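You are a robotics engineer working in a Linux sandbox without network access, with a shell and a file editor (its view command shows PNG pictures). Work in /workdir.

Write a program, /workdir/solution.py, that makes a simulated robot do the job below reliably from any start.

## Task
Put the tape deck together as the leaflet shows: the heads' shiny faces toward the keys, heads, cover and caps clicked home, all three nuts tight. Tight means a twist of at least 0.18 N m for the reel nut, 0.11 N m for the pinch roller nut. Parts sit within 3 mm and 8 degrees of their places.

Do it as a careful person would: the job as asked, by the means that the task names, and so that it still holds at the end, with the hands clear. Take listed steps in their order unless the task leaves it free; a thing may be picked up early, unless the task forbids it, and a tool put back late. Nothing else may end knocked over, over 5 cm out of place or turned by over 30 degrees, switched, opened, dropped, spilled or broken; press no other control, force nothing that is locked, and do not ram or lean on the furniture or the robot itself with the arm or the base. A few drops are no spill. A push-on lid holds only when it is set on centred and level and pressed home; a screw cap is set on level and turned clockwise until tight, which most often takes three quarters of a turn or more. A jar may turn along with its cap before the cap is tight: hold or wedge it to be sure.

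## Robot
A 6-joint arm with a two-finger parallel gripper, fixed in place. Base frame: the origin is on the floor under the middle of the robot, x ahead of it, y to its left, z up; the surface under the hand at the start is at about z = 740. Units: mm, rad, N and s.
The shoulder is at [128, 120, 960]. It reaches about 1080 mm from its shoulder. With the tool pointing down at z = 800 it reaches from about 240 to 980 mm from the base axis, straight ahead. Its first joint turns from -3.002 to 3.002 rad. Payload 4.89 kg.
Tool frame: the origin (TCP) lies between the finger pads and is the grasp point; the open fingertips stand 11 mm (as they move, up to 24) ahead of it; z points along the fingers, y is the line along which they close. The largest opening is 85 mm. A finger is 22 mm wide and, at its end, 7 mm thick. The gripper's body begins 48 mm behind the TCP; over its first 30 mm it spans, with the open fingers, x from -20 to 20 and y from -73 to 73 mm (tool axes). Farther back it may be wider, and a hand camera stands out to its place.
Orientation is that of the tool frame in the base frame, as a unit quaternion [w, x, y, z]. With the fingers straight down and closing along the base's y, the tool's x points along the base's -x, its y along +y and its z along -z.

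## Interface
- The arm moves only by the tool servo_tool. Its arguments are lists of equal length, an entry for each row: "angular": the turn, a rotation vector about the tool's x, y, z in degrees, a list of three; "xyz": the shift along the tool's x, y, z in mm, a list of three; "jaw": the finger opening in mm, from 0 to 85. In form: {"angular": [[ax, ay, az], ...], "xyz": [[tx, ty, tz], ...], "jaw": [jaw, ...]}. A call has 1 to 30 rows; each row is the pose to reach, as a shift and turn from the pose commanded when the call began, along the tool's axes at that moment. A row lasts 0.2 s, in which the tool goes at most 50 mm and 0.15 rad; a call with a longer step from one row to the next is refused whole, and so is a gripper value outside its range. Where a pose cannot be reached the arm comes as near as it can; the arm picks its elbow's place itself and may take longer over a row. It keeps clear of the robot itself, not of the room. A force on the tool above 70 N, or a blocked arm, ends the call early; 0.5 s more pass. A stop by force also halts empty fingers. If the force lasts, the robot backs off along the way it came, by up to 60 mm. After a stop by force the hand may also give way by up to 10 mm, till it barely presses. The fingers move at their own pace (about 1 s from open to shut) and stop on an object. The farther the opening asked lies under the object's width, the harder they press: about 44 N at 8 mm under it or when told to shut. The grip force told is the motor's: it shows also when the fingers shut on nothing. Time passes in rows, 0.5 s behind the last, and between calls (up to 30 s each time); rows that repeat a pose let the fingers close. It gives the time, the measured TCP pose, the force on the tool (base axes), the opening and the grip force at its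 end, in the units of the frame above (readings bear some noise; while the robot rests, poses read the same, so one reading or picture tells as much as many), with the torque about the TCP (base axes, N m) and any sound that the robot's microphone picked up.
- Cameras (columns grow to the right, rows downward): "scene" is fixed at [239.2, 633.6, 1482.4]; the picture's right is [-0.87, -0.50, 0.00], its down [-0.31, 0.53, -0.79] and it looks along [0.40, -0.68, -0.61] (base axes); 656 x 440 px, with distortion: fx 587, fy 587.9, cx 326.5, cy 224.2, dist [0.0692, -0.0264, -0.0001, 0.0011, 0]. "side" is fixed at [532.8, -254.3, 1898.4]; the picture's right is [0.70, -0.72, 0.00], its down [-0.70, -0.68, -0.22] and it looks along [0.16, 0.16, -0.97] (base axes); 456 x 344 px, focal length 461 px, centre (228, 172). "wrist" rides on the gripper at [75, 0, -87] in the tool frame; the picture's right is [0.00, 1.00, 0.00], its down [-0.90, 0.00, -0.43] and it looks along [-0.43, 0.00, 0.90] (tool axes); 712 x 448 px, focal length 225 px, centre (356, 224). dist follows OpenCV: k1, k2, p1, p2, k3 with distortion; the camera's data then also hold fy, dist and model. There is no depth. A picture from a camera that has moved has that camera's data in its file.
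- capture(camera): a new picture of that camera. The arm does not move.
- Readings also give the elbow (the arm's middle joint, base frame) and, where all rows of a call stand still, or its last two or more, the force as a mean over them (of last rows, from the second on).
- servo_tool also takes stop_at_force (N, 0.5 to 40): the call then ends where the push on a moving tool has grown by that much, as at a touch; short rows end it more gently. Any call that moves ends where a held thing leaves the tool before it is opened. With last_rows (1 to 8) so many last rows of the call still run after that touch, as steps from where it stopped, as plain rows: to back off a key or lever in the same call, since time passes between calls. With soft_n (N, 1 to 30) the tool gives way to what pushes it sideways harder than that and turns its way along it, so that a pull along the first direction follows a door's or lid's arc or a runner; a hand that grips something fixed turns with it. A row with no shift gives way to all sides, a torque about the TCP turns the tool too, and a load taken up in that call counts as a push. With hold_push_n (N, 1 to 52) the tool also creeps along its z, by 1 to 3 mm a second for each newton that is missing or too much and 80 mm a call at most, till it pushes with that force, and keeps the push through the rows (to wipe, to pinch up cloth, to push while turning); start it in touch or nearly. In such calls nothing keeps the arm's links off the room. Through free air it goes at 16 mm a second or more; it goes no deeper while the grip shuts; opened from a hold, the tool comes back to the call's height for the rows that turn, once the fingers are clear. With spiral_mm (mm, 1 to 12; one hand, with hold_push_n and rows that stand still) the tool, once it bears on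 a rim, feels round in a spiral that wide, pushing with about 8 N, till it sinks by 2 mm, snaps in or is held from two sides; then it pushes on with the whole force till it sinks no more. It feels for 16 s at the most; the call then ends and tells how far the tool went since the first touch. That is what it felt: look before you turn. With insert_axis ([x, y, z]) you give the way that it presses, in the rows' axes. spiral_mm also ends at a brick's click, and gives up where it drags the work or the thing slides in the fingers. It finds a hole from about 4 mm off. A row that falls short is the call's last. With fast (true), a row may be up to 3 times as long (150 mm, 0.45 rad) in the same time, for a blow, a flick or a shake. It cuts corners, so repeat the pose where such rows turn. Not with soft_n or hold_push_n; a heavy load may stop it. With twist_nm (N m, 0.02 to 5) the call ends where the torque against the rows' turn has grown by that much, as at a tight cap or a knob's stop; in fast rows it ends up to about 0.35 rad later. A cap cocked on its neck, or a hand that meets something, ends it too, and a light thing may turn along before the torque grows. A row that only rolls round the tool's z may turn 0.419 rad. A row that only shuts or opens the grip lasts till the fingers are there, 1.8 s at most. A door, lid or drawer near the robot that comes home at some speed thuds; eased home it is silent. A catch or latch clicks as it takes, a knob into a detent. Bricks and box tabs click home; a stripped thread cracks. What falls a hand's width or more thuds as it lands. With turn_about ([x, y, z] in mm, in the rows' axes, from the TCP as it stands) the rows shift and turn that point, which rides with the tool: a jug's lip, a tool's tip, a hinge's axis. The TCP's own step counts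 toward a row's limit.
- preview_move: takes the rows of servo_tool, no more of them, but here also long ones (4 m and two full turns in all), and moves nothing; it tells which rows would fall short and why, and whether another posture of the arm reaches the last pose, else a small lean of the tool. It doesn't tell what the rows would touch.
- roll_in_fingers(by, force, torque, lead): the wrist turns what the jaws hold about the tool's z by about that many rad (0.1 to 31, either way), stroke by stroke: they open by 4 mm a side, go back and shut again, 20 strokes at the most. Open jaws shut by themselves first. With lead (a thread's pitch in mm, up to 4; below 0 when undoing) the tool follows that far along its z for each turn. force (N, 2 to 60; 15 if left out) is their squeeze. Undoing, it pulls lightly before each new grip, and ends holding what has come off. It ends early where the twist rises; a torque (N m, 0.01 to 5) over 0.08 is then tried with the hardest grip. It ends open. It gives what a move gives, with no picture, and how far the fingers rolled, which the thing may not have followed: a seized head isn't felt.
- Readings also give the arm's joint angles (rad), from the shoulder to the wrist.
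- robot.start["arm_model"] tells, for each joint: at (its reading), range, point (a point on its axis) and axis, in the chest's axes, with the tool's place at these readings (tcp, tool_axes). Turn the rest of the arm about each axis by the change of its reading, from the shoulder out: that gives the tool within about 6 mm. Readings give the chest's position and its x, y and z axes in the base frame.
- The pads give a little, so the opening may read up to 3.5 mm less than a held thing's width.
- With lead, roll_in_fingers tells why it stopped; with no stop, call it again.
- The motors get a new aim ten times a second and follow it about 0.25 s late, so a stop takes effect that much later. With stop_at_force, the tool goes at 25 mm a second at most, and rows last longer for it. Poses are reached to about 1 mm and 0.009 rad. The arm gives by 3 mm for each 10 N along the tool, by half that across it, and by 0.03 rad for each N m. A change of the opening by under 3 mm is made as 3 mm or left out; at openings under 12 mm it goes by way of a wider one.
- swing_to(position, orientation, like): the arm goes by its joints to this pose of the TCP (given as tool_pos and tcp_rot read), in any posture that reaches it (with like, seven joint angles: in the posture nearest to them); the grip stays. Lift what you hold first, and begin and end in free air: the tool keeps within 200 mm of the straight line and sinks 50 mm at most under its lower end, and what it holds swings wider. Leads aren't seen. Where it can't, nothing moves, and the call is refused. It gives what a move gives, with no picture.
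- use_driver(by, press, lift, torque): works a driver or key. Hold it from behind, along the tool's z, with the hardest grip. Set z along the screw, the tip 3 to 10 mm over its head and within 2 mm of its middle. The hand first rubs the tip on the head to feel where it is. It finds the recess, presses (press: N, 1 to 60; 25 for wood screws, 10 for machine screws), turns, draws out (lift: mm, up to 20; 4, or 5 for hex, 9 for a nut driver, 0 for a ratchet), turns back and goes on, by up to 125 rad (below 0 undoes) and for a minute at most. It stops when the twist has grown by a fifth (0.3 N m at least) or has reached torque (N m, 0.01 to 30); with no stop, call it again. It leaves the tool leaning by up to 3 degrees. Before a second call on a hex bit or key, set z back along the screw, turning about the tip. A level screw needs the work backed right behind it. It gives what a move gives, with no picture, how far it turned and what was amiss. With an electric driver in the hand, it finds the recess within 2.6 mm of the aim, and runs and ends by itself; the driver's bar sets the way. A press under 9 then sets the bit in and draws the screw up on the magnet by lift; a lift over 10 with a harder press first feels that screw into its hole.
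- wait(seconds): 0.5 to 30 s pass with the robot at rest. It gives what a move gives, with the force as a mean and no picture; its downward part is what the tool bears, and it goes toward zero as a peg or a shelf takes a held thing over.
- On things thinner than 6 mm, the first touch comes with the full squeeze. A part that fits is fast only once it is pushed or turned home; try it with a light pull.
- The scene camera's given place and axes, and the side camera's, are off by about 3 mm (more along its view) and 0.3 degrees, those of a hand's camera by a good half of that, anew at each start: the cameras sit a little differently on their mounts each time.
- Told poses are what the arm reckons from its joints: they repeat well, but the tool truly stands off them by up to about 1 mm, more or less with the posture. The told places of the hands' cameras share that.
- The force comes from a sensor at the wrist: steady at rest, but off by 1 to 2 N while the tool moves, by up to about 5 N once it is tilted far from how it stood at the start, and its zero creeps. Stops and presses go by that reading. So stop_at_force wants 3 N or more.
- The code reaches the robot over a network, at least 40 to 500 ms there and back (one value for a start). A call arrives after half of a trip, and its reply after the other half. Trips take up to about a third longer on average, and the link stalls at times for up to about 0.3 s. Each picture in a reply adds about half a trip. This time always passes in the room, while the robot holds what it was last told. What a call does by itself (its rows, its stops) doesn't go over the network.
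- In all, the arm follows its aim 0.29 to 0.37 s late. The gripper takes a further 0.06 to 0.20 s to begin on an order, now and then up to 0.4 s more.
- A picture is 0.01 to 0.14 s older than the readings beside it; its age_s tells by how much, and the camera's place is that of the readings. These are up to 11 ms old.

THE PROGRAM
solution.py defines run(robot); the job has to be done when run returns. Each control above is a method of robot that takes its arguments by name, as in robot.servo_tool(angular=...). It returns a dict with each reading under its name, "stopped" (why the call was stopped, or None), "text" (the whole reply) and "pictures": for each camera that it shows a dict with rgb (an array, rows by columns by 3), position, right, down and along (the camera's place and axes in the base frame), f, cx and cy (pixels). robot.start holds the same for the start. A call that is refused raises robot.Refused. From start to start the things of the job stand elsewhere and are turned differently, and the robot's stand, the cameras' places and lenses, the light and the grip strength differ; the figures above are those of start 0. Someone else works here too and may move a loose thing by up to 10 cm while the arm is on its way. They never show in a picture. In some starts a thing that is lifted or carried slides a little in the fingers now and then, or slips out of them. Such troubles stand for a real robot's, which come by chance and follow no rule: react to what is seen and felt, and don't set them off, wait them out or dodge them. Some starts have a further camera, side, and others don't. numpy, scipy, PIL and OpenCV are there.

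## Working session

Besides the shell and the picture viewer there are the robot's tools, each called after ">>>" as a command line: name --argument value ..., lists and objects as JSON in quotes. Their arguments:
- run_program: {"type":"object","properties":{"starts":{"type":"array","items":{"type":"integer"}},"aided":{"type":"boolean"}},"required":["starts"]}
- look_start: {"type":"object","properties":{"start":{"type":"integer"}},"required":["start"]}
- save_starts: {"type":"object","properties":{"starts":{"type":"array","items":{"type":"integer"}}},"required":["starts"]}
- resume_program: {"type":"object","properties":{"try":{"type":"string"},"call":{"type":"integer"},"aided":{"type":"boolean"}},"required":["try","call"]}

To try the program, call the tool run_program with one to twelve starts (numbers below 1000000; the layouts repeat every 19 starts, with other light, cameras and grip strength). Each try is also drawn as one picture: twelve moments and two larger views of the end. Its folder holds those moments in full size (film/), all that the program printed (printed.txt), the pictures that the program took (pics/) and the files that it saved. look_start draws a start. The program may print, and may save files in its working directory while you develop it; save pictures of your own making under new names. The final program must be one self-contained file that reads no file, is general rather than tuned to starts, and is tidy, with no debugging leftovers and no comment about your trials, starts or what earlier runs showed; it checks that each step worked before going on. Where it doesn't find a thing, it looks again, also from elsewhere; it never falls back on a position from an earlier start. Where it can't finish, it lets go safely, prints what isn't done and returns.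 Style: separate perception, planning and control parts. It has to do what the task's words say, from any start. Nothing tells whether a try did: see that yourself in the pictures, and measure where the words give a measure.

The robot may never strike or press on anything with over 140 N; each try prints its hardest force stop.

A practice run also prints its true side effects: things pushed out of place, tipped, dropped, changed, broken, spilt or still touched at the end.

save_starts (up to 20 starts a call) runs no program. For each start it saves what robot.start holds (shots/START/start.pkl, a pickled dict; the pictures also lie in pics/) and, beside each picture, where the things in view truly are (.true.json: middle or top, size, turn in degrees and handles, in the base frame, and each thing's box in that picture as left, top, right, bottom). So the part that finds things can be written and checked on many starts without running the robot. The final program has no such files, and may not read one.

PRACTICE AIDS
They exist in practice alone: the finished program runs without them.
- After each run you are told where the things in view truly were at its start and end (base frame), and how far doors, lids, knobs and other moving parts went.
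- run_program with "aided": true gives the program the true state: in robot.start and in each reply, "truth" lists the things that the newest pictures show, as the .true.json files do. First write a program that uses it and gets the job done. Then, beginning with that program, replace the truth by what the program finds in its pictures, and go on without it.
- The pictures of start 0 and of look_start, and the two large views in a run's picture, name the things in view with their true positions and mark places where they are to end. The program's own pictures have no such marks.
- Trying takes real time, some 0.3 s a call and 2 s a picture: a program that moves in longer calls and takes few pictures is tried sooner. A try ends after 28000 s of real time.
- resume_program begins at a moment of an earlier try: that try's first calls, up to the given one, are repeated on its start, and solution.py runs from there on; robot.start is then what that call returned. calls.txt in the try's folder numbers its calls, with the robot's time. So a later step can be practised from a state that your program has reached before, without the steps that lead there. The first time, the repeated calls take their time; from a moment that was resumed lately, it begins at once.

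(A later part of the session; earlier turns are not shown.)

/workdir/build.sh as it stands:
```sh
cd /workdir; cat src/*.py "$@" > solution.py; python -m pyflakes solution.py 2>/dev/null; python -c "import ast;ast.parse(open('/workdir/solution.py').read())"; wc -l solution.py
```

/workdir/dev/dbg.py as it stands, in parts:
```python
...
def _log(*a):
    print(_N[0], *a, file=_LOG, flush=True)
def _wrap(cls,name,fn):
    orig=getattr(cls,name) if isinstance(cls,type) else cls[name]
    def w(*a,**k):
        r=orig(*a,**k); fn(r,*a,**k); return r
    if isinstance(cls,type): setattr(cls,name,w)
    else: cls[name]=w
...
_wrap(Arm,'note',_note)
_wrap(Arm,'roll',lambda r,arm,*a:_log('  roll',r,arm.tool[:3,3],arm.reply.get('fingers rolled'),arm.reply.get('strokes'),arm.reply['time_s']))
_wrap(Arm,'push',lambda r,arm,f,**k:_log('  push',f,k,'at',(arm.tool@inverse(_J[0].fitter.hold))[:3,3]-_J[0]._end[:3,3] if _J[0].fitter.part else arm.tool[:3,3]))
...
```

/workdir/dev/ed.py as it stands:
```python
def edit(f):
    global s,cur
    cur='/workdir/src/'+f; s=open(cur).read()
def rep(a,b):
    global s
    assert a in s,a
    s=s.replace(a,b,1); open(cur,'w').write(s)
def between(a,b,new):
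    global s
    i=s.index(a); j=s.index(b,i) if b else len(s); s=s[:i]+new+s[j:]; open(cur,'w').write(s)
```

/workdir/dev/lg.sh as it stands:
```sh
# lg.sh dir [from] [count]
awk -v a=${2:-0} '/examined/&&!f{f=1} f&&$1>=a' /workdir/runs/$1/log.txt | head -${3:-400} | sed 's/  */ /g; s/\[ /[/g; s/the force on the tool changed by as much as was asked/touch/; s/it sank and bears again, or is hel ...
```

```bash
cd /workdir && cat src/e1_arm.py src/e2_scout.py src/e3_fitter.py src/f_job.py
```

```text
# =====================================================================================
# Control
# =====================================================================================

MOST_ROWS = 30


class Arm:
    """The robot's calls, in terms of tool poses in the base frame."""

    def __init__(self, robot):
        self.robot = robot
        self.mount = np.eye(4)
        self.sounds = []
        self.note(robot.start)
        self.opening = float(np.clip(self.gap, 0, WIDEST))

    def note(self, reply):
        w, x, y, z = reply["tcp_rot"]
        self.tool = pose(reply["tool_pos"], Rotation.from_quat([x, y, z, w]).as_matrix())
        self.gap, self.stopped = reply["finger_gap"], reply.get("stopped")
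        self.force = np.array(reply.get("mean force", reply["contact_force"]))
        self.reply = reply
        if reply.get("heard"):
            self.sounds.append(str(reply["heard"]))

    def send(self, poses, **options):
        steps = [inverse(self.tool) @ tool for tool in poses]
        self.note(self.robot.servo_tool(
            angular=[np.degrees(twist_between(np.eye(4), step)).tolist() for step in steps],
            xyz=[step[:3, 3].tolist() for step in steps], jaw=[self.opening] * len(steps), **options))

    def follow(self, corners, step=45.0, **options):
        """Go through the corner poses; tells whether the last one was reached."""
        rows, last = [], self.tool
        for corner in corners:
            if not np.allclose(corner, last, atol=1e-3):
                rows += ([last] if rows else []) + stretch(last, corner, step)
                last = corner
        rows = rows or [last]
        for first in range(0, len(rows), MOST_ROWS):
            self.send(rows[first:first + MOST_ROWS], **options)
            if self.stopped:
                return False
        return np.linalg.norm(self.tool[:3, 3] - last[:3, 3]) < 4

    def travel(self, space, tool, opening):
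        """Go to a pose by a clear way, with empty fingers at a new opening; tells whether it was reached."""
        if abs(opening - self.opening) > 1:
            openings, start = np.linspace(self.gap, opening, 4), self.tool
            while min(space.hand_gap(start, width) for width in openings) < 5 and start[2, 3] < self.tool[2, 3] + 100:
                start = raised(start, 10)
            if start is not self.tool:
                self.follow([start])
            self.set_fingers(opening)
        corners = space.route(self.tool, tool, self.gap)
        return corners is not None and self.follow(corners)

    def carry(self, space, tool, load):
        """The same with a load, which stays low for as long as it can."""
        for first in (space.low_way(self.tool, tool, self.gap, load), []):
            corners = space.route(first[-1] if first else self.tool, tool, self.gap, load)
            if corners is not None:
                return self.follow(first + corners, step=32)
        return False

    def set_fingers(self, opening):
        self.opening = float(np.clip(opening, 0, WIDEST))
        self.send([self.tool])

    def push(self, force, **options):
        """Bear straight down with a force, whichever way the hand leans."""
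        self.send([self.tool] * 8, hold_push_n=force, insert_axis=(-self.tool[2, :3]).tolist(), **options)

    def roll(self, degrees, torque, lead):
        """Grip, turn and let go; tells whether the torque was reached."""
        self.note(self.robot.roll_in_fingers(by=math.radians(degrees), force=20, torque=torque, lead=lead))
        return "torque asked" in (self.stopped or "")

    def look(self):
        data = self.robot.capture(camera="wrist")["pictures"]["wrist"]
        hand = hand_shape(round(float(np.clip(self.gap, 0, WIDEST))))
        return Picture(data, self.mount, [solid.at(self.tool) for solid in hand.solids])


class Scout:
    """Moves the hand camera about and keeps the bench up to date."""

    def __init__(self, arm):
        self.arm = arm
        self.bench = Bench(Site(spot_deck([Picture(arm.robot.start["pictures"]["scene"])])))

    @property
    def site(self):
        return self.bench.site

    def look(self, at=None):
        """A picture in which all known parts but `at` count as being in the way."""
        picture = self.arm.look()
        picture.blockers += [self.site.case] + [solid for part in self.bench.parts(at) for solid in part.solids]
        return picture

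    def shoot(self, views, at=None):
        pictures = []
        for view in views:
            if self.arm.travel(self.bench.space(), view, WIDEST):
                pictures.append(self.look(at))
        return pictures

    def close_ups(self, middle, radius, at=None):
        return self.shoot(close_views(self.bench.space(), self.site, middle, radius, self.arm.tool), at)

    def set_up(self):
        """Find the deck, learn how the hand camera sits, and find the parts."""
        pictures = self.find_deck()
        overview = self.shoot(table_views(self.bench.space(), self.site.deck))
        self.calibrate(pictures + overview)
        self.examine(find_spots(overview, self.site))

    def find_deck(self):
        for _ in range(3):
            pictures = self.shoot(deck_views(self.bench.space(), self.site.deck))
            if len(pictures) > 2 and self.calibrate(pictures) > 0.5:
                return pictures
            cameras = [self.arm.robot.capture(camera=name)["pictures"][name] for name in self.arm.robot.start["pictures"]]
            self.bench.site = Site(spot_deck(pictures + [Picture(data) for data in cameras]))
        raise Trouble("the deck was not found")

    def calibrate(self, pictures):
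        """Set the site and the camera's mount from the pictures; tells how well the deck fits them."""
        deck, self.arm.mount = calibrate(pictures, self.site.deck)
        fit = edge_fit(pictures, DECK, deck)
        self.bench.site = Site(deck, white_of(pictures[:4], deck))
        for picture in pictures:
            picture.blockers[-1] = self.site.case
            picture.tidy()
        return fit

    def examine(self, spots, until=None):
        """Look closely at the spots, the nearest first. Those that hold no part stay as clutter."""
        bench = self.bench
        bench.clutter = [old for old in bench.clutter if not any(old.meets(spot) for spot in spots)] + spots
        waiting = [spot for spot in spots if spot.radius < 110]
        while waiting and not (until and until()):
            spot = min(waiting, key=lambda spot: np.linalg.norm(spot.middle - self.arm.tool[:3, 3]))
            waiting.remove(spot)
            if any(covered(spot.cells, part, 8).mean() > 0.8 for part in bench.parts()):
                bench.clutter.remove(spot)
                continue
            pictures = self.close_ups(spot.middle, spot.radius)
            kinds = [kind for kind in KINDS for _ in range(bench.wanted(kind))]
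            parts = recognise(pictures, self.site, spot, kinds) if len(pictures) > 1 else []
            for part in parts:
                bench.add(part)
            if parts or (len(pictures) > 1 and not find_spots(pictures, self.site, spot.middle, spot.radius + 4)):
                bench.clutter.remove(spot)
        if not bench.missing():
            bench.clutter = [spot for spot in bench.clutter if spot.radius > 80]

    def search(self, kind, near=None):
        """Look for a part: round `near`, then all over the table, then again from another side."""
        bench, known = self.bench, len(self.bench.of_kind(kind))

        def is_found():
            return len(bench.of_kind(kind)) > known or kind not in bench.missing()

        if near is not None:
            middle = self.site.grounded(near[None])[0]
            self.examine(find_spots(self.shoot(views_round(bench.space(), middle)), self.site, middle, 170), is_found)
        for height, yaw in ((290, 0), (220, 50)):
            if not is_found():
                overview = self.shoot(table_views(bench.space(), self.site.deck, height, yaw))
                self.examine(find_spots(overview, self.site), is_found)
        if not is_found():
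            raise Trouble(f"the {kind.name} was not found")

    def look_again(self, part):
        """Find out anew how a part lies that was set down or disturbed."""
        pictures = self.close_ups(part.position, part.kind.radius, part)
        self.bench.forget(part)
        seen = locate(pictures, self.site, part.kind, part.position) if len(pictures) > 1 else None
        if seen is not None and seen.is_sure:
            self.bench.add(right_way_round(pictures, self.site, seen, part.frame))
        else:
            self.search(part.kind, part.position)

    def is_still_there(self, part):
        picture = self.look(part)
        seen = refitted([picture], self.site, part.kind, part.frame)
        aside = cross(seen.position - part.position, unit(part.position - picture.eye))
        return (seen.is_sure or seen.edges > 0.34) and np.linalg.norm(aside) < 3

    def held(self, part, hold):
        """The tool's pose in the frame of the part that it carries, after a look at the fingers."""
        tool, picture = self.arm.tool, self.look(part)
        seen = in_fingers(picture, self.site, part.kind, tool, tool @ inverse(hold))
        picture.blockers += seen.solids
        error = moved(deck_in_view(picture, self.site) @ inverse(self.site.deck), seen.position) - seen.position
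        expected = tool @ inverse(hold)
        has_swung = angle_between(seen.frame[:3, 2], expected[:3, 2]) > 5
        frame = placed(seen.frame if has_swung else expected, seen.position - error)
        return inverse(frame) @ tool if seen.edges > 0.3 else hold

    def seated(self, seat, is_doubtful=False):
        """The part that sits on the seat, or None; if it isn't plainly home, it is viewed from more sides."""
        frame, part = self.site.deck @ seat.frame, self.bench.mounted.get(seat)
        seen = on_seat([self.look(part)], self.site, seat)
        if is_doubtful or not (seen.is_sure and abs(seen.position[2] - frame[2, 3]) < 1.5):
            pictures = self.close_ups(frame[:3, 3], seat.kind.radius, part)
            seen = on_seat(pictures, self.site, seat) if pictures else seen
            if is_doubtful and seen.is_sure and seat.kind.telltale is not None:
                twins = [judged(pictures, self.site, seat.kind, seen.frame @ turn(axis, 180)) for axis in (X, Y)]
                seen.frame = best_of([seen] + twins).frame
        return seen if seen.is_sure else None


class Mishap(Exception):
    """The part is not where it was meant to be; `near` is where to look for it."""

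    def __init__(self, what, near=None):
        super().__init__(what)
        self.near = near


CLICK_FORCE = 36.0
THREAD_PITCH, MOST_TURNS = 1.0, 9


class Fitter:
    """Takes parts, sets them down and makes them fast."""

    def __init__(self, arm, scout):
        self.arm, self.scout, self.bench = arm, scout, scout.bench
        self.part = None   # the part in the fingers
        self.hold, self.width = None, 0.0

    def check_grip(self):
        if not self.width - 4 < self.arm.gap < self.width + 2.5:
            kind, near = self.part.kind, moved(self.arm.tool, inverse(self.hold)[:3, 3])
            self.part = None
            raise Mishap(f"the {kind.name} left the fingers", near)

    def take(self, part, move):
        arm, tool = self.arm, move.start.frame @ move.hold
        ready = tool @ shift(z=-APPROACH)
        if not arm.travel(self.bench.space(), ready, widest_opening(move.start.space, tool, move.width)):
            self.bench.failed_grips.append(tool)
            raise Mishap(f"the way to the {part.kind.name} was blocked")
        if not self.scout.is_still_there(part):
            raise Mishap(f"the {part.kind.name} has moved")
        arm.follow([tool], step=5, stop_at_force=8)
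        if np.linalg.norm(arm.tool[:3, 3] - tool[:3, 3]) < 2.5:
            opening = arm.opening
            arm.set_fingers(0)
            if move.width - 4 < arm.gap < move.width + 2.5:
                slide = (inverse(tool) @ arm.tool)[:3, 3] * [1, 0, 1]
                self.part, self.hold, self.width = part, move.hold @ pose(slide), move.width
                self.bench.forget(part)
                arm.follow([raised(arm.tool, 25)], step=12)
                self.check_grip()
                return
            arm.set_fingers(max(opening, arm.gap + SNUG))
        arm.follow([ready], step=12)
        self.bench.failed_grips.append(tool)
        raise Mishap(f"the fingers did not get hold of the {part.kind.name}")

    def carry(self, frame):
        """Bring the held part to a pose."""
        load = moved(inverse(self.hold), self.part.kind.points)
        arrived = self.arm.carry(self.bench.space(), frame @ self.hold, load)
        self.check_grip()
        if not arrived:
            raise Mishap(f"the {self.part.kind.name} could not be carried there")

    def hover(self, frame, height):
        """Stop above a pose, and make up for any slide of the part in the fingers."""
        self.carry(raised(frame, height))
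        before, self.hold = self.hold, self.scout.held(self.part, self.hold)
        if self.hold is not before:
            if working_gap(self.bench.space(), raised(frame @ self.hold, 2), self.width) < -2:
                raise Mishap(f"the {self.part.kind.name} slid too far in the fingers")
            self.arm.follow([raised(frame @ self.hold, height)], step=10)
            self.check_grip()

    def height_over(self, frame):
        return (self.arm.tool @ inverse(self.hold))[2, 3] - frame[2, 3]

    def lower(self, frame, force=4):
        """Go down till the part touches or is a little below the pose; tells how far above it is left."""
        self.arm.follow([raised(frame @ self.hold, -1.5)], step=1.8, stop_at_force=force)
        self.check_grip()
        return self.height_over(frame)

    def let_go(self):
        self.arm.set_fingers(self.width + SNUG)
        self.part = None
        self.arm.follow([self.arm.tool @ shift(z=-APPROACH)], step=12)

    def set_down(self, frame):
        """Lay the held part on free ground, and see how it has come to lie."""
        part = Part(self.part.kind, frame)
        self.hover(frame, 22)
        if self.lower(frame) > 6:
            self.arm.follow([raised(self.arm.tool, 25)], step=12)
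            self.bench.clutter.append(Spot(frame[:3, 3] + offsets_around(part.kind.radius + 15, 4)))
            raise Mishap(f"something lies where the {part.kind.name} was to be set down")
        self.let_go()
        self.bench.loose.append(part)
        self.scout.look_again(part)

    def put_aside(self):
        """Get rid of the held part at any free place."""
        frame = plan_resting(self.bench, self.part, self.hold, self.width)
        if frame is None:
            raise Trouble(f"there is no place to set the {self.part.kind.name} down")
        self.set_down(frame)

    def insert(self, seat, frame):
        """Bring the held part onto its post or into its holes, feeling for them if it meets their rim."""
        for spiral in (2.5, 4):
            self.hover(frame, seat.travel + 9)
            height = self.lower(frame)
            if height > (seat.travel - 2.5 if seat.twist else 2.5 if seat.clicks else 1):
                self.arm.push(9, spiral_mm=spiral)
                self.check_grip()
                height = self.height_over(frame)
            if height < seat.travel - 2.5:
                return
            self.arm.follow([raised(self.arm.tool, 12)], step=6)
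        raise Mishap(f"the {seat.name} would not go on")

    def fit(self, seat, frame):
        """Put the held part on its seat and make it fast; tells whether it clicked or came tight."""
        self.arm.sounds.clear()
        self.insert(seat, frame)
        self.bench.mounted[seat], rise = Part(seat.kind, frame), self.height_over(frame)
        if seat.clicks and not self.heard_click():
            self.arm.push(CLICK_FORCE if lean_of(self.arm.tool) < 25 else 15)
        self.let_go()
        return self.tighten(seat, rise) if seat.twist else not seat.clicks or self.heard_click()

    def heard_click(self):
        return any(word in sound for sound in self.arm.sounds for word in ("snap", "click"))

    def press(self, seat):
        """Press a part home from above with shut fingers; tells whether it has clicked."""
        arm, space = self.arm, self.bench.space()
        top = moved(self.bench.site.deck @ seat.frame, [0, 0, seat.kind.rough.corners[:, 2].max() + finger_length(0)])
        tools = [placed(tool_down(heading(self.bench.site.deck[:3, 0]) + yaw), top) for yaw in (90, -90, 0, 180)]
        tool = min(filter(reachable, tools), key=lambda tool: abs(roll_of(tool)) // 150)
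        if arm.travel(space, raised(tool, seat.travel + 10), 0):
            arm.follow([raised(tool, -2)], step=1.8, stop_at_force=5)
            arm.push(CLICK_FORCE)
            arm.follow([raised(arm.tool, 30)], step=12)
            arm.set_fingers(50)
        return self.heard_click()

    def tighten(self, seat, rise):
        """Run down a nut that stands `rise` above its seat; tells whether the twist rose to what is wanted."""
        arm, space = self.arm, self.bench.space(self.bench.mounted[seat])
        start, stroke = plan_strokes(space, seat.kind, self.bench.site.deck @ seat.frame)
        opening, is_tight = seat.kind.pinches[0].width + 10, False
        if not arm.travel(self.bench.space(), raised(start, rise + 25), opening):
            return False
        if arm.follow([raised(start, rise)], step=5, stop_at_force=8):
            for turned in np.arange(0, MOST_TURNS, stroke / 360):
                arm.follow([raised(start, max(0, rise - turned * THREAD_PITCH))])
                is_tight = arm.roll(stroke, seat.twist, THREAD_PITCH)
                if arm.stopped:
                    break
        arm.follow([raised(arm.tool, APPROACH)], step=12)
        return is_tight


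# =====================================================================================
# The job
# =====================================================================================

MOST_MOVES = 14   # for one part, regrips and fresh attempts included


class Job:
    def __init__(self, robot):
        self.arm = Arm(robot)
        self.scout = Scout(self.arm)
        self.bench = self.scout.bench
        self.fitter = Fitter(self.arm, self.scout)
        self.done = []

    def assemble(self):
        self.scout.set_up()
        for step in STEPS:
            moves = dict.fromkeys(step, 0)
            while seats := [seat for seat in step if seat not in self.done]:
                seat = most_urgent(self.bench, seats)
                moves[seat] += 1
                if moves[seat] > MOST_MOVES:
                    raise Trouble(f"the {seat.name} could not be mounted")
                self.advance(seat)

    def advance(self, seat):
        """Make one move toward filling a seat."""
        part, move = self.next_move(seat)
        try:
            self.fitter.take(part, move)
            if move.end.seat is None:
                self.fitter.set_down(move.end.frame)
            elif self.is_home(seat, self.fitter.fit(seat, move.end.frame)):
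                self.done.append(seat)
                print(f"Mounted: {seat.name}")
        except Mishap as mishap:
            self.recover(part, mishap)

    def next_move(self, seat):
        """A part for the seat and its next move; if none can be taken, a neighbour to clear away."""
        bench, target = self.bench, moved(self.bench.site.deck, seat.frame[:3, 3])
        if not bench.of_kind(seat.kind):
            self.scout.search(seat.kind)
        parts = sorted(bench.of_kind(seat.kind), key=lambda part: np.linalg.norm(part.position - target))
        for part in parts:
            if move := plan_move(bench, part, seat):
                return part, move
        for part in parts:
            if clearing := plan_clearing(bench, part):
                return clearing
        raise Trouble(f"the {seat.kind.name} cannot be taken where it lies")

    def is_home(self, seat, is_fast):
        """Check a part that was just fitted, and press or turn it again while it is not fast or not down."""
        frame = self.bench.site.deck @ seat.frame
        for attempt in range(3):
            seen = self.scout.seated(seat, is_doubtful=attempt > 0 and not is_fast)
            if seen is None:
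                break
            rise, tilt = seen.position[2] - frame[2, 3], angle_between(seen.frame[:3, 2], Z)
            if rise < 2 and tilt < 6 and (is_fast or (seat.clicks and attempt == 2 and rise < 1.3)):
                return True
            if attempt == 2 or tilt > 30 or not (seat.clicks or seat.twist):
                break
            is_fast = self.fitter.press(seat) if seat.clicks else self.fitter.tighten(seat, max(rise, 0))
        if seat.twist and seen is not None and rise < seat.travel - 2.5:
            raise Trouble(f"the {seat.name} does not come tight")
        del self.bench.mounted[seat]
        if seen is None:
            raise Mishap(f"the {seat.name} is not on its seat", frame[:3, 3])
        print(f"The {seat.name} is not home yet")
        self.bench.loose.append(seen)
        return False

    def recover(self, part, mishap):
        """Empty the hand and find out where the part is now."""
        for _ in range(3):
            print(f"Again: {mishap}")
            if self.fitter.part is None:
                break
            try:
                return self.fitter.put_aside()
            except Mishap as next_mishap:
                mishap = next_mishap
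        if self.fitter.part is not None:
            raise Trouble(f"the {part.kind.name} could not be set down")
        if mishap.near is None:
            self.scout.look_again(part)
        else:
            self.scout.search(part.kind, mishap.near)

    def stand_clear(self):
        """Lay down whatever is still held, and lift the hand away."""
        arm = self.arm
        if self.fitter.part is not None:
            arm.follow([raised(arm.tool, TABLE_HEIGHT - arm.tool[2, 3])], step=5, stop_at_force=4)
            self.fitter.let_go()
        arm.follow([raised(arm.tool, max(0, TABLE_HEIGHT + 260 - arm.tool[2, 3]))])


def run(robot):
    job = Job(robot)
    try:
        job.assemble()
    except (Trouble, robot.Refused) as trouble:
        print(f"Stopped: {trouble}")
    job.stand_clear()
    left = [seat.name for step in STEPS for seat in step if seat not in job.done]
    print("Not done: " + ", ".join(left) if left else "The tape deck is together.")
```

```bash
cd /workdir && nproc && free -g && python - <<'E'
exec(open('dev/ed.py').read())
s=open('dev/dbg.py').read()
s=s.replace("_wrap(Arm,'roll',lambda r,arm,*a:_log('  roll'","_wrap(Arm,'carry',lambda r,a,sp,tool,*x,**k:r or _log('  carry failed',a.tool[:3,3],tool[:3,3],a.stopped))\n_wrap(Arm,'roll',lambda r,arm,*a:arm.stopped and _log('  roll'")
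open('dev/dbg.py','w').write(s)
E
sh build.sh dev/dbg.py; ls runs | tail
```

```text
2
               total        used        free      shared  buff/cache   available
Mem:               3           0           3           0           0           3
Swap:              0           0           0
2284 solution.py
014_start5
014_start6
014_start7
015_start0
015_start21
015_start26
015_start46
015_start68
015_start93
016_start0
```

>>> run_program --starts '[20,22,23,24,25,28]' --aided true

```text
start 20: the program ran to its end; ended at 1957 s after 654 calls; force stops 0; side effects: none; picture: runs/017_start20/film.png
truly, at the start (base frame, mm): reel platter middle [817.0, 202.0, 754.0], turned -90.0 degrees; supply reel middle [913.0, 302.0, 755.0], turned -90.0 degrees; guide roller middle [638.0, 417.0, 747.0], turned -21.0 degrees; reel platter middle [817.0, -242.0, 754.0], turned -90.0 degrees; take-up reel middle [913.0, -342.0, 755.0], turned -90.0 degrees; guide roller middle [601.0, -249.0, 747.0], turned 52.0 degrees; capstan sleeve middle [604.0, 292.0, 750.0], turned -11.0 degrees; pinch roller middle [528.0, -210.0, 746.0], turned 158.0 degrees; reel nut middle [950.0, 203.0, 757.0], turned -11.0 degrees; roller cap middle [573.0, 118.0, 746.0], turned 108.0 degrees; reel nut middle [633.0, -331.0, 752.0], turned 91.0 degrees; roller cap middle [625.0, -159.0, 746.0], turned 114.0 degrees; erase head middle [654.0, 304.0, 757.0], turned 62.0 degrees; record head middle [649.0, 160.0, 757.0], turned 82.0 degrees; playback head middle [599.0, 159.0, 748.0], turned -160.0 degrees; head cover middle [644.0, -421.0, 757.0], turned 161.0 degrees
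truly, at the end (base frame, mm): reel platter middle [837.0, 52.0, 815.0], turned 136.0 degrees; supply reel middle [837.0, 52.0, 826.0], turned -90.0 degrees; guide roller middle [735.0, 106.0, 817.0], turned -151.0 degrees; reel platter middle [836.0, -92.0, 815.0], turned 46.0 degrees; take-up reel middle [837.0, -92.0, 826.0], turned -90.0 degrees; guide roller middle [734.0, -146.0, 817.0], turned 11.0 degrees; capstan sleeve middle [738.0, -86.0, 820.0], turned 45.0 degrees; pinch roller middle [712.0, -94.0, 816.0], turned 68.0 degrees; reel nut middle [837.0, 52.0, 840.0], turned 91.0 degrees; roller cap middle [735.0, 106.0, 831.0], turned -103.0 degrees; reel nut middle [837.0, -92.0, 840.0], turned 172.0 degrees; roller cap middle [734.0, -146.0, 830.0], turned 23.0 degrees; erase head middle [732.0, 28.0, 822.0], turned -90.0 degrees; record head middle [732.0, 0.0, 822.0], turned -90.0 degrees; playback head middle [732.0, -27.0, 822.0], turned -90.0 degrees; head cover middle [732.0, 0.0, 826.0], turned 90.0 degrees
The tape deck is together.

start 22: the program ran to its end; ended at 1635 s after 602 calls; force stops 0; side effects: none; picture: runs/017_start22/film.png
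truly, at the start (base frame, mm): reel platter middle [435.0, 650.0, 754.0], turned -45.0 degrees; supply reel middle [432.0, 788.0, 755.0], turned -45.0 degrees; guide roller middle [176.0, 714.0, 747.0], turned -126.0 degrees; reel platter middle [749.0, 336.0, 754.0], turned -45.0 degrees; take-up reel middle [887.0, 333.0, 755.0], turned -45.0 degrees; guide roller middle [813.0, 109.0, 747.0], turned -170.0 degrees; capstan sleeve middle [362.0, 532.0, 759.0], turned -72.0 degrees; pinch roller middle [505.0, 106.0, 746.0], turned -168.0 degrees; reel nut middle [338.0, 727.0, 757.0], turned -45.0 degrees; roller cap middle [308.0, 626.0, 755.0], turned 48.0 degrees; reel nut middle [826.0, 239.0, 757.0], turned -45.0 degrees; roller cap middle [543.0, 244.0, 746.0], turned -147.0 degrees; erase head middle [268.0, 553.0, 750.0], turned -143.0 degrees; record head middle [220.0, 593.0, 748.0], turned 119.0 degrees; playback head middle [344.0, 443.0, 748.0], turned 64.0 degrees; head cover middle [704.0, 194.0, 767.0], turned -45.0 degrees
truly, at the end (base frame, mm): reel platter middle [555.0, 558.0, 815.0], turned -177.0 degrees; supply reel middle [555.0, 558.0, 826.0], turned -45.0 degrees; guide roller middle [445.0, 524.0, 817.0], turned 79.0 degrees; reel platter middle [658.0, 456.0, 815.0], turned 164.0 degrees; take-up reel middle [657.0, 456.0, 826.0], turned -45.0 degrees; guide roller middle [623.0, 346.0, 817.0], turned 159.0 degrees; capstan sleeve middle [584.0, 391.0, 820.0], turned -99.0 degrees; pinch roller middle [571.0, 367.0, 816.0], turned 118.0 degrees; reel nut middle [555.0, 558.0, 840.0], turned -110.0 degrees; roller cap middle [445.0, 524.0, 830.0], turned 7.0 degrees; reel nut middle [657.0, 456.0, 840.0], turned -142.0 degrees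; roller cap middle [623.0, 346.0, 831.0], turned 78.0 degrees; erase head middle [498.0, 466.0, 822.0], turned -45.0 degrees; record head middle [518.0, 447.0, 823.0], turned -45.0 degrees; playback head middle [538.0, 427.0, 823.0], turned -45.0 degrees; head cover middle [518.0, 447.0, 826.0], turned -45.0 degrees
Again: the pinch roller nut has moved
The tape deck is together.

start 23: the program ran to its end; ended at 1833 s after 623 calls; force stops 0; side effects: none; picture: runs/017_start23/film.png
truly, at the start (base frame, mm): reel platter middle [817.0, 202.0, 754.0], turned -90.0 degrees; supply reel middle [913.0, 302.0, 755.0], turned -90.0 degrees; guide roller middle [654.0, 387.0, 752.0], turned 171.0 degrees; reel platter middle [594.0, -131.0, 745.0], turned -28.0 degrees; take-up reel middle [913.0, -342.0, 755.0], turned -90.0 degrees; guide roller middle [677.0, -446.0, 747.0], turned -109.0 degrees; capstan sleeve middle [636.0, 139.0, 750.0], turned -117.0 degrees; pinch roller middle [745.0, -275.0, 755.0], turned -90.0 degrees; reel nut middle [803.0, 325.0, 757.0], turned -90.0 degrees; roller cap middle [543.0, 210.0, 746.0], turned 90.0 degrees; reel nut middle [707.0, -400.0, 757.0], turned 87.0 degrees; roller cap middle [784.0, -206.0, 755.0], turned 87.0 degrees; erase head middle [598.0, 190.0, 748.0], turned -40.0 degrees; record head middle [597.0, 123.0, 748.0], turned 49.0 degrees; playback head middle [674.0, 160.0, 757.0], turned 151.0 degrees; head cover middle [655.0, -328.0, 761.0], turned -25.0 degrees
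truly, at the end (base frame, mm): reel platter middle [836.0, 52.0, 815.0], turned 75.0 degrees; supply reel middle [837.0, 52.0, 826.0], turned -90.0 degrees; guide roller middle [735.0, 106.0, 817.0], turned -33.0 degrees; reel platter middle [837.0, -91.0, 815.0], turned -165.0 degrees; take-up reel middle [837.0, -91.0, 826.0], turned -89.0 degrees; guide roller middle [735.0, -146.0, 817.0], turned 56.0 degrees; capstan sleeve middle [739.0, -86.0, 820.0], turned -42.0 degrees; pinch roller middle [712.0, -93.0, 816.0], turned -166.0 degrees; reel nut middle [837.0, 52.0, 840.0], turned 136.0 degrees; roller cap middle [735.0, 106.0, 831.0], turned -146.0 degrees; reel nut middle [837.0, -92.0, 840.0], turned -78.0 degrees; roller cap middle [734.0, -146.0, 831.0], turned -101.0 degrees; erase head middle [732.0, 28.0, 822.0], turned -90.0 degrees; record head middle [732.0, 0.0, 822.0], turned -90.0 degrees; playback head middle [732.0, -27.0, 822.0], turned -90.0 degrees; head cover middle [732.0, 0.0, 826.0], turned 90.0 degrees
The tape deck is together.

start 24: the program ran to its end; ended at 2086 s after 772 calls; force stops 0; side effects: none; picture: runs/017_start24/film.png
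truly, at the start (base frame, mm): reel platter middle [767.0, 202.0, 754.0], turned -90.0 degrees; supply reel middle [863.0, 302.0, 755.0], turned -90.0 degrees; guide roller middle [666.0, 376.0, 756.0], turned -113.0 degrees; reel platter middle [458.0, -104.0, 745.0], turned -50.0 degrees; take-up reel middle [863.0, -342.0, 755.0], turned -90.0 degrees; guide roller middle [635.0, -444.0, 747.0], turned 106.0 degrees; capstan sleeve middle [615.0, 220.0, 759.0], turned 77.0 degrees; pinch roller middle [640.0, -211.0, 755.0], turned -55.0 degrees; reel nut middle [753.0, 325.0, 757.0], turned -90.0 degrees; roller cap middle [557.0, 184.0, 746.0], turned 135.0 degrees; reel nut middle [583.0, -376.0, 752.0], turned -138.0 degrees; roller cap middle [562.0, -243.0, 746.0], turned -126.0 degrees; erase head middle [579.0, 287.0, 748.0], turned -80.0 degrees; record head middle [655.0, 173.0, 757.0], turned 4.0 degrees; playback head middle [604.0, 322.0, 757.0], turned -179.0 degrees; head cover middle [635.0, -310.0, 767.0], turned -90.0 degrees
truly, at the end (base frame, mm): reel platter middle [787.0, 52.0, 815.0], turned 104.0 degrees; supply reel middle [788.0, 52.0, 826.0], turned -90.0 degrees; guide roller middle [685.0, 106.0, 817.0], turned 9.0 degrees; reel platter middle [788.0, -92.0, 815.0], turned -170.0 degrees; take-up reel middle [787.0, -92.0, 826.0], turned -90.0 degrees; guide roller middle [685.0, -146.0, 817.0], turned -85.0 degrees; capstan sleeve middle [689.0, -86.0, 820.0], turned 135.0 degrees; pinch roller middle [663.0, -94.0, 816.0], turned -100.0 degrees; reel nut middle [787.0, 52.0, 840.0], turned 167.0 degrees; roller cap middle [685.0, 106.0, 831.0], turned -33.0 degrees; reel nut middle [787.0, -92.0, 840.0], turned 84.0 degrees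; roller cap middle [685.0, -146.0, 831.0], turned 120.0 degrees; erase head middle [682.0, 28.0, 822.0], turned -90.0 degrees; record head middle [682.0, 0.0, 822.0], turned -90.0 degrees; playback head middle [682.0, -28.0, 823.0], turned -90.0 degrees; head cover middle [682.0, 0.0, 826.0], turned -90.0 degrees
Again: the erase head slid too far in the fingers
Again: the erase head slid too far in the fingers
Again: the playback head is not on its seat
Again: the playback head left the fingers
The tape deck is together.

start 25: the program ran to its end; ended at 1744 s after 632 calls; force stops 0; side effects: none; picture: runs/017_start25/film.png
truly, at the start (base frame, mm): reel platter middle [817.0, 252.0, 754.0], turned -90.0 degrees; supply reel middle [913.0, 352.0, 755.0], turned -90.0 degrees; guide roller middle [648.0, 403.0, 756.0], turned 8.0 degrees; reel platter middle [817.0, -192.0, 754.0], turned -90.0 degrees; take-up reel middle [913.0, -292.0, 755.0], turned -90.0 degrees; guide roller middle [633.0, -216.0, 751.0], turned 82.0 degrees; capstan sleeve middle [654.0, 229.0, 759.0], turned -151.0 degrees; pinch roller middle [745.0, -225.0, 755.0], turned -90.0 degrees; reel nut middle [803.0, 375.0, 757.0], turned -90.0 degrees; roller cap middle [530.0, 270.0, 746.0], turned 74.0 degrees; reel nut middle [756.0, -159.0, 757.0], turned 90.0 degrees; roller cap middle [655.0, -378.0, 750.0], turned -150.0 degrees; erase head middle [706.0, 290.0, 757.0], turned 20.0 degrees; record head middle [599.0, 250.0, 748.0], turned -180.0 degrees; playback head middle [712.0, 351.0, 757.0], turned -20.0 degrees; head cover middle [589.0, -56.0, 757.0], turned 76.0 degrees
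truly, at the end (base frame, mm): reel platter middle [838.0, 102.0, 815.0], turned 137.0 degrees; supply reel middle [837.0, 102.0, 826.0], turned 91.0 degrees; guide roller middle [735.0, 157.0, 817.0], turned 128.0 degrees; reel platter middle [838.0, -41.0, 815.0], turned 130.0 degrees; take-up reel middle [838.0, -42.0, 826.0], turned 90.0 degrees; guide roller middle [735.0, -95.0, 817.0], turned -24.0 degrees; capstan sleeve middle [739.0, -36.0, 820.0], turned 30.0 degrees; pinch roller middle [713.0, -44.0, 816.0], turned -107.0 degrees; reel nut middle [837.0, -42.0, 840.0], turned 161.0 degrees; roller cap middle [735.0, 156.0, 831.0], turned -61.0 degrees; reel nut middle [837.0, 102.0, 840.0], turned -105.0 degrees; roller cap middle [735.0, -96.0, 830.0], turned 78.0 degrees; erase head middle [732.0, 79.0, 823.0], turned -90.0 degrees; record head middle [732.0, 50.0, 822.0], turned -90.0 degrees; playback head middle [732.0, 22.0, 822.0], turned -90.0 degrees; head cover middle [732.0, 50.0, 826.0], turned -90.0 degrees
The tape deck is together.

start 28: the program ran to its end; ended at 1907 s after 654 calls; force stops 0; side effects: none; picture: runs/017_start28/film.png
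truly, at the start (base frame, mm): reel platter middle [717.0, 252.0, 754.0], turned -90.0 degrees; supply reel middle [813.0, 352.0, 755.0], turned -90.0 degrees; guide roller middle [429.0, 386.0, 747.0], turned 106.0 degrees; reel platter middle [717.0, -192.0, 754.0], turned -90.0 degrees; take-up reel middle [813.0, -292.0, 755.0], turned -90.0 degrees; guide roller middle [419.0, -194.0, 747.0], turned -162.0 degrees; capstan sleeve middle [477.0, 183.0, 750.0], turned 158.0 degrees; pinch roller middle [466.0, -79.0, 746.0], turned -6.0 degrees; reel nut middle [703.0, 375.0, 757.0], turned -90.0 degrees; roller cap middle [613.0, 264.0, 755.0], turned 155.0 degrees; reel nut middle [559.0, -379.0, 753.0], turned -152.0 degrees; roller cap middle [537.0, -270.0, 750.0], turned -114.0 degrees; erase head middle [520.0, 239.0, 748.0], turned 102.0 degrees; record head middle [508.0, 304.0, 748.0], turned 44.0 degrees; playback head middle [612.0, 217.0, 757.0], turned -100.0 degrees; head cover middle [481.0, -145.0, 756.0], turned -153.0 degrees
truly, at the end (base frame, mm): reel platter middle [737.0, 101.0, 815.0], turned 133.0 degrees; supply reel middle [737.0, 101.0, 826.0], turned 89.0 degrees; guide roller middle [635.0, 155.0, 817.0], turned 13.0 degrees; reel platter middle [737.0, -42.0, 815.0], turned 55.0 degrees; take-up reel middle [737.0, -43.0, 826.0], turned -95.0 degrees; guide roller middle [635.0, -97.0, 817.0], turned 79.0 degrees; capstan sleeve middle [639.0, -37.0, 820.0], turned -141.0 degrees; pinch roller middle [613.0, -45.0, 816.0], turned -98.0 degrees; reel nut middle [737.0, 101.0, 840.0], turned 167.0 degrees; roller cap middle [635.0, 155.0, 831.0], turned 69.0 degrees; reel nut middle [737.0, -43.0, 840.0], turned 19.0 degrees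; roller cap middle [635.0, -97.0, 831.0], turned 145.0 degrees; erase head middle [632.0, 77.0, 822.0], turned -90.0 degrees; record head middle [632.0, 49.0, 822.0], turned -90.0 degrees; playback head middle [632.0, 21.0, 822.0], turned -90.0 degrees; head cover middle [632.0, 49.0, 826.0], turned 90.0 degrees
Again: the record head has moved
The tape deck is together.
```

View /workdir/runs/017_start24/film.png

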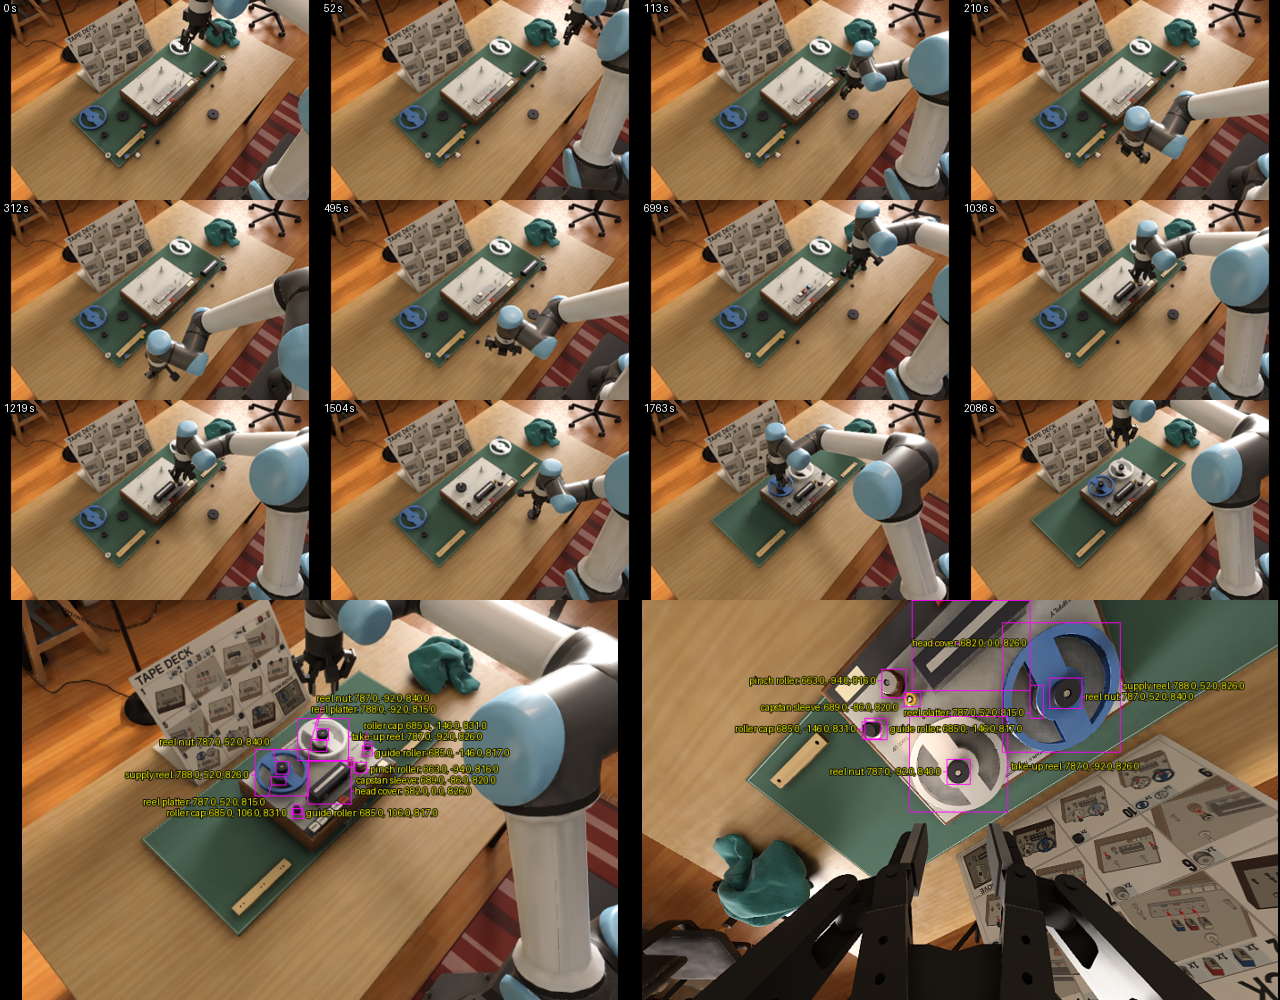

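```bash
cd /workdir && W=170 sh dev/lg.sh 017_start24 0 130
```

```text
142 examined 19 missing [] clutter [([747.0, -577.0, 746.0], 122)]
142 PLAN erase head [576. 287.5 748.9] up[10. 0. 0.] s163 e0.53 c0.50 leans -> [465.7 280. 748. ] up[1. 0. 0.] lean 1>0 tip[-3. 0. -0.] cost 14.7 cpu 111
145 there True erase head [575.9 287.6 748.9] up[10. 0. 0.] s165 e0.56 c0.69 pic 71 err[1. 0.1 0.8] tilt90
148 took gap 18.0
150 inhand [0.1 -0.4 0.1] 1 e0.40 c-0.13 pic 72 err[1.2 -0.1 0.6] tilt90
150 deck [0. 0.]
152 t 311.9 [465.2 279.7 770.3] F [0.4 -0.2 1. ] gap 18.0 r 13: touch 
152 lower [-0.3 -0.6 1.2]
161 add erase head [465.5 279.2 748. ] up[10. 0. 0.] s148 e0.42 c0.42 True
161 PLAN erase head [465.5 279.2 748. ] up[10. 0. 0.] s148 e0.42 c0.42 -> erase head up[-0. -0. 1.] lean 50>40 tip[2.9 0. -1.2] cost 10.3 cpu 114
164 there True erase head [465.1 279.3 748. ] up[10. 0. 0.] s118 e0.43 c0.62 pic 76 err[0.5 0.2 0. ] tilt90
167 took gap 18.0
169 inhand [0.4 -0.9 0.6] 19 e0.51 c0.20 pic 77 err[0.9 -1.8 -1.1] tilt0
169 deck [-0.1 -0.3]
169 ## Again: the erase head slid too far in the fingers
171 inhand [1.9 -0.4 -0.4] -1 e0.34 c0.33 pic 78 err[3.1 1. 1.4] tilt70
171 deck [0. 0.]
173 t 355.6 [454. 279.9 774.1] F [0.6 -0.1 2.1] gap 18.0 r 13: touch 
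173 lower [-0.3 -0. 3.1]
182 add erase head [460.9 279.9 748. ] up[10. 0. 0.] s131 e0.41 c0.65 True
182 PLAN erase head [460.9 279.9 748. ] up[10. 0. 0.] s131 e0.41 c0.65 -> erase head up[-0. -0. 1.] lean 50>40 tip[2.9 0. -1.2] cost 10.3 cpu 118
185 there True erase head [460.9 280. 748. ] up[10. 0. -0.] s89 e0.41 c0.61 pic 82 err[0.9 1. 0. ] tilt90
188 took gap 18.0
190 inhand [0.1 0.2 -0. ] 19 e0.48 c0.23 pic 83 err[0.7 -1.2 -0.9] tilt1
190 deck [-0.1 -0.4]
190 ## Again: the erase head slid too far in the fingers
192 inhand [1.8 -0.1 0. ] 0 e0.40 c0.30 pic 84 err[2.2 0.7 0.6] tilt70
192 deck [0. 0.]
194 t 396.8 [453.5 279.7 772.8] F [1.2 0. 1.3] gap 18.0 r 14: touch 
194 lower [-0.4 0.1 2. ]
203 add erase head [460.8 279.5 748. ] up[10. 0. -0.] s171 e0.46 c0.65 True
203 PLAN erase head [460.8 279.5 748. ] up[10. 0. -0.] s171 e0.46 c0.65 -> erase head up[-0. -0. 1.] lean 50>40 tip[2.9 0. -1.2] cost 10.3 cpu 121
206 there True erase head [460.4 279.3 748. ] up[10. 0. -0.] s131 e0.46 c0.62 pic 88 err[0.8 0.3 0. ] tilt90
209 took gap 18.0
211 inhand [0.5 -0.1 -0.7] 0 e0.38 c0.09 pic 89 err[1.1 0.4 -2.5] tilt0
211 deck [-0.1 -0.6]
213 t 431.0 [682.1 9.2 849.5] F [-0.1 2.4 0.6] gap 18.0 r 9: touch 
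213 lower [-0. 0.1 4.7]
214 t 441.9 [683.3 10.1 843.9] F [0.3 1.6 7.6] gap 18.0 r 8: sank [1.2, 1.0, -4.6] 
214 push 9 {'spiral_mm': 2.5} at [0.3 1.5 -0.3]
215 push 15 {} at [0.4 1.2 -2.4]
218 on_seat 1 [0. 0.1 1.4] e0.56 c0.08 pic 90 err[1.1 0.2 0.4] tilt1
221 t 457.8 [682.3 28.4 860. ] F [0.1 -0.3 0.7] gap 0.0 r 12: touch 
222 t 460.2 [682.4 28. 858.3] F [-6.8 1.1 28.7] gap 0.0 snap 
222 push 36.0 {} at [682.4 28. 858.3]
224 pressed ['snap']
225 on_seat 1 [0.3 -0. 0.4] e0.47 c0.00 pic 91 err[1. -0.1 1.4] tilt0
225 ## Mounted: erase head
225 PLAN record head [655.1 169.6 757. ] up[10. -0. -0.] s176 e0.48 c0.72 -> [485.9 80. 748. ] up[1. 0. 0.] lean 0>0 tip[-4. 0. -0.] cost 15.7 cpu 125
228 there True record head [655.2 169.8 757. ] up[10. -0. -0.] s172 e0.60 c0.77 pic 92 err[1. 0.5 0. ] tilt90
231 took gap 18.0
233 inhand [0.7 0. 0.6] 1 e0.47 c0.62 pic 93 err[0. -0. 0.7] tilt90
233 deck [0.3 0.1]
235 t 487.0 [486.1 80.9 768.1] F [0. -0.2 0.6] gap 18.0 r 14: touch 
235 lower [0.4 0.5 1.1]
244 add record head [487.2 80.4 748. ] up[10. -0. -0.] s142 e0.42 c0.78 True
244 PLAN record head [487.2 80.4 748. ] up[10. -0. -0.] s142 e0.42 c0.78 -> record head up[-0. -0. 1.] lean 50>40 tip[2.9 0. -1.2] cost 10.3 cpu 128
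247 there True record head [487.2 80.3 748. ] up[10. -0. -0.] s118 e0.44 c0.85 pic 97 err[1.3 -0.6 0. ] tilt90
250 took gap 18.0
253 inhand [0.1 0. 0.6] 0 e0.38 c-0.14 pic 98 err[-0.1 0.4 1. ] tilt0
253 deck [-0.1 -0.6]
255 t 526.2 [682.7 -19.3 851.2] F [1.1 2.7 0.8] gap 18.0 r 8: touch 
255 lower [-0.2 -0. 7.2]
256 t 537.7 [683.7 -17.7 846.3] F [0.9 2. 7.8] gap 18.0 r 8: sank [0.9, 1.8, -4.8] 
256 push 9 {'spiral_mm': 2.5} at [0.3 1.8 2.6]
257 t 540.1 [683.3 -18.6 842.4] F [-3.4 2.8 11.5] gap 18.0 snap 
257 push 15 {} at [-0.1 1.1 -1.1]
260 on_seat 1 [-0. 0.1 -0.1] e0.36 c0.00 pic 99 err[1.1 0.2 0.9] tilt2
260 ## Mounted: record head
260 PLAN playback head [605.1 325.7 757. ] up[10. -0. 0.] s207 e0.57 c0.74 -> [525.7 320. 748. ] up[1. 0. 0.] lean 0>0 tip[-4. -3. -4.] cost 17.9 cpu 133
263 there True playback head [605.2 326. 757. ] up[10. -0. 0.] s211 e0.62 c0.76 pic 100 err[0.2 -0.1 0. ] tilt90
266 took gap 25.9
269 inhand [0.7 -0.1 2.8] 1 e0.36 c0.25 pic 101 err[0.5 1.1 2.9] tilt90
269 deck [0. 0.]
271 t 572.9 [528.8 316.9 767.1] F [-0.2 -0.1 0.4] gap 25.9 r 14: touch 
271 lower [-0.3 -0.1 2.7]
280 add playback head [526.1 318. 748. ] up[10. 0. -0.] s157 e0.46 c0.44 True
280 PLAN playback head [526.1 318. 748. ] up[10. 0. -0.] s157 e0.46 c0.44 -> playback head up[-0. -0. 1.] lean 50>40 tip[2.9 0. -1.2] cost 10.3 cpu 137
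284 there True playback head [525.7 318.4 748. ] up[10. 0. -0.] s159 e0.58 c0.51 pic 105 err[1.1 -0. 0. ] tilt90
287 took gap 18.0
289 inhand [-0. -0.4 0.7] 10 e0.49 c-0.05 pic 106 err[0.6 -1. -0.9] tilt1
289 deck [0. -0.5]
291 t 613.3 [683. -49.1 846.2] F [1.2 3. 1.2] gap 18.0 r 8: touch 
291 lower [-0.2 0.2 6.5]
292 t 625.0 [683.1 -52.2 841.3] F [1.5 2.9 8. ] gap 18.0 r 8: sank [-0.1, -2.7, -5.0] 
292 push 9 {'spiral_mm': 2.5} at [0. -2.6 2. ]
293 push 15 {} at [0. -2.8 2. ]
296 on_seat 1 [-0. 0.2 1.9] e0.36 c0.07 pic 107 err[0.2 2.2 -2.1] tilt13
303 on_seat 3 [0.3 0.4 5.4] e0.23 c0.21 pic 110 err[0.4 1.9 1.4] tilt13
303 ## Again: the playback head is not on its seat
323 examined 2 missing ['playback head'] clutter [([747.0, -577.0, 746.0], 122), ([621.0, 59.0, 814.0], 13), ([686.0, -31.0, 824.0], 10)]
365 add playback head [683.6 -32.5 833.8] up[-0. -2. 10.] s31 e0.33 c0.05 leans True
365 examined 8 missing [] clutter [([748.0, -575.0, 746.0], 122)]
365 PLAN playback head [683.6 -32.5 833.8] up[-0. -2. 10.] s31 e0.33 c0.05 leans -> [486. 60. 748.] up[1. 0. 0.] lean 43>50 tip[2.9 0. -1.2] cost 23.3 cpu 164
368 there True playback head [683.3 -35.4 833.8] up[-0. -2. 10.] s32 e0.30 c0.16 pic 142 err[-0.1 -2.3 2.8] tilt13
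371 t 751.1 [685.5 -51.4 872.9] F [0.1 2.3 0.3] gap 0.0 r 3: the held thing left the tool 
371 ## Again: the playback head left the fingers
386 add playback head [692.1 -19.9 826. ] up[-10. 0. 0.] s168 e0.59 c0.35 True
386 examined 2 missing [] clutter [([748.0, -575.0, 746.0], 122)]
386 PLAN playback head [692.1 -19.9 826. ] up[-10. 0. 0.] s168 e0.59 c0.35 -> [486. 60. 748.] up[-1. 0. 0.] lean 0>0 tip[4. 0. -3.] cost 22.2 cpu 186
389 there True playback head [692. -19.6 826. ] up[-10. 0. 0.] s107 e0.54 c0.21 pic 150 err[0.9 0.1 1. ] tilt90
392 took gap 18.0
394 inhand [0.6 -0.3 -1.2] 0 e0.51 c0.21 pic 151 err[-0.1 -0.2 -0.1] tilt90
394 deck [0. 0.]
396 t 811.3 [483.9 57.6 769.2] F [-0.3 -0.5 -0.3] gap 18.0 r 14: touch 
396 lower [0.1 -0.1 0. ]
405 add playback head [486.9 60.3 748. ] up[-10. 0. 0.] s143 e0.44 c0.40 True
405 PLAN playback head [486.9 60.3 748. ] up[-10. 0. 0.] s143 e0.44 c0.40 -> playback head up[-0. -0. 1.] lean 55>35 tip[-1.7 0. 2.5] cost 15.6 cpu 191
409 there True playback head [487.2 60.7 748. ] up[-10. 0. 0.] s144 e0.57 c0.25 pic 155 err[0.9 -0.1 0. ] tilt90
412 took gap 18.0
414 inhand [0.9 -0.2 1.7] 0 e0.59 c-0.86 pic 156 err[0.5 1.2 1.3] tilt1
414 deck [0.1 0.6]
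416 t 853.9 [681.8 -11.3 855.2] F [0.9 -1.6 1. ] gap 18.0 r 9: touch 
416 lower [-0.4 0.2 7.6]
417 t 868.2 [682.7 -10.6 847.4] F [0.1 -1.6 7.4] gap 18.0 snap r 8: sank [0.7, 0.5, -7.5] 
417 push 9 {'spiral_mm': 2.5} at [0.4 0.6 0.1]
420 on_seat 1 [0. 0.1 0.4] e0.43 c0.00 pic 157 err[1.1 0.2 0.4] tilt1
420 ## Mounted: playback head
420 PLAN head cover [636.4 -310.1 771.8] up[-0. -0. 10.] s432 e0.56 c0.04 -> head cover up[-0. -0. 1.] lean 0>0 tip[0. 0. 0.5] cost 1.4 cpu 193
423 there True head cover [636.4 -310.6 771.8] up[0. -0. 10.] s537 e0.62 c0.31 pic 158 err[1.4 -0.1 0.8] tilt0
426 took gap 31.9
428 inhand [0.6 -0.4 -0.4] 0 e0.69 c-0.27 pic 159 err[0.4 -0. 0.2] tilt0
428 deck [-0.2 -0.3]
430 lower [-0. -0.5 0.4]
431 t 894.6 [682.1 0.4 854. ] F [-7.5 1. 29.6] gap 31.9 snap 
431 push 36.0 {} at [-0.1 -0.3 -1.1]
434 on_seat 1 [0.2 0.1 -0.9] e0.76 c0.00 pic 160 err[1.1 0. -0.4] tilt0
434 ## Mounted: head cover
434 PLAN capstan sleeve [615.8 220.1 759.1] up[-0. -0. 10.] s62 e0.51 c0.61 -> capstan sleeve up[-0. 0. 1.] lean 5>5 tip[-0.3 0. 3. ] cost 3.2 cpu 200
438 there True capstan sleeve [616.3 220.3 759.1] up[0. -0. 10.] s72 e0.57 c0.44 pic 161 err[0.8 0.1 0.1] tilt0
```

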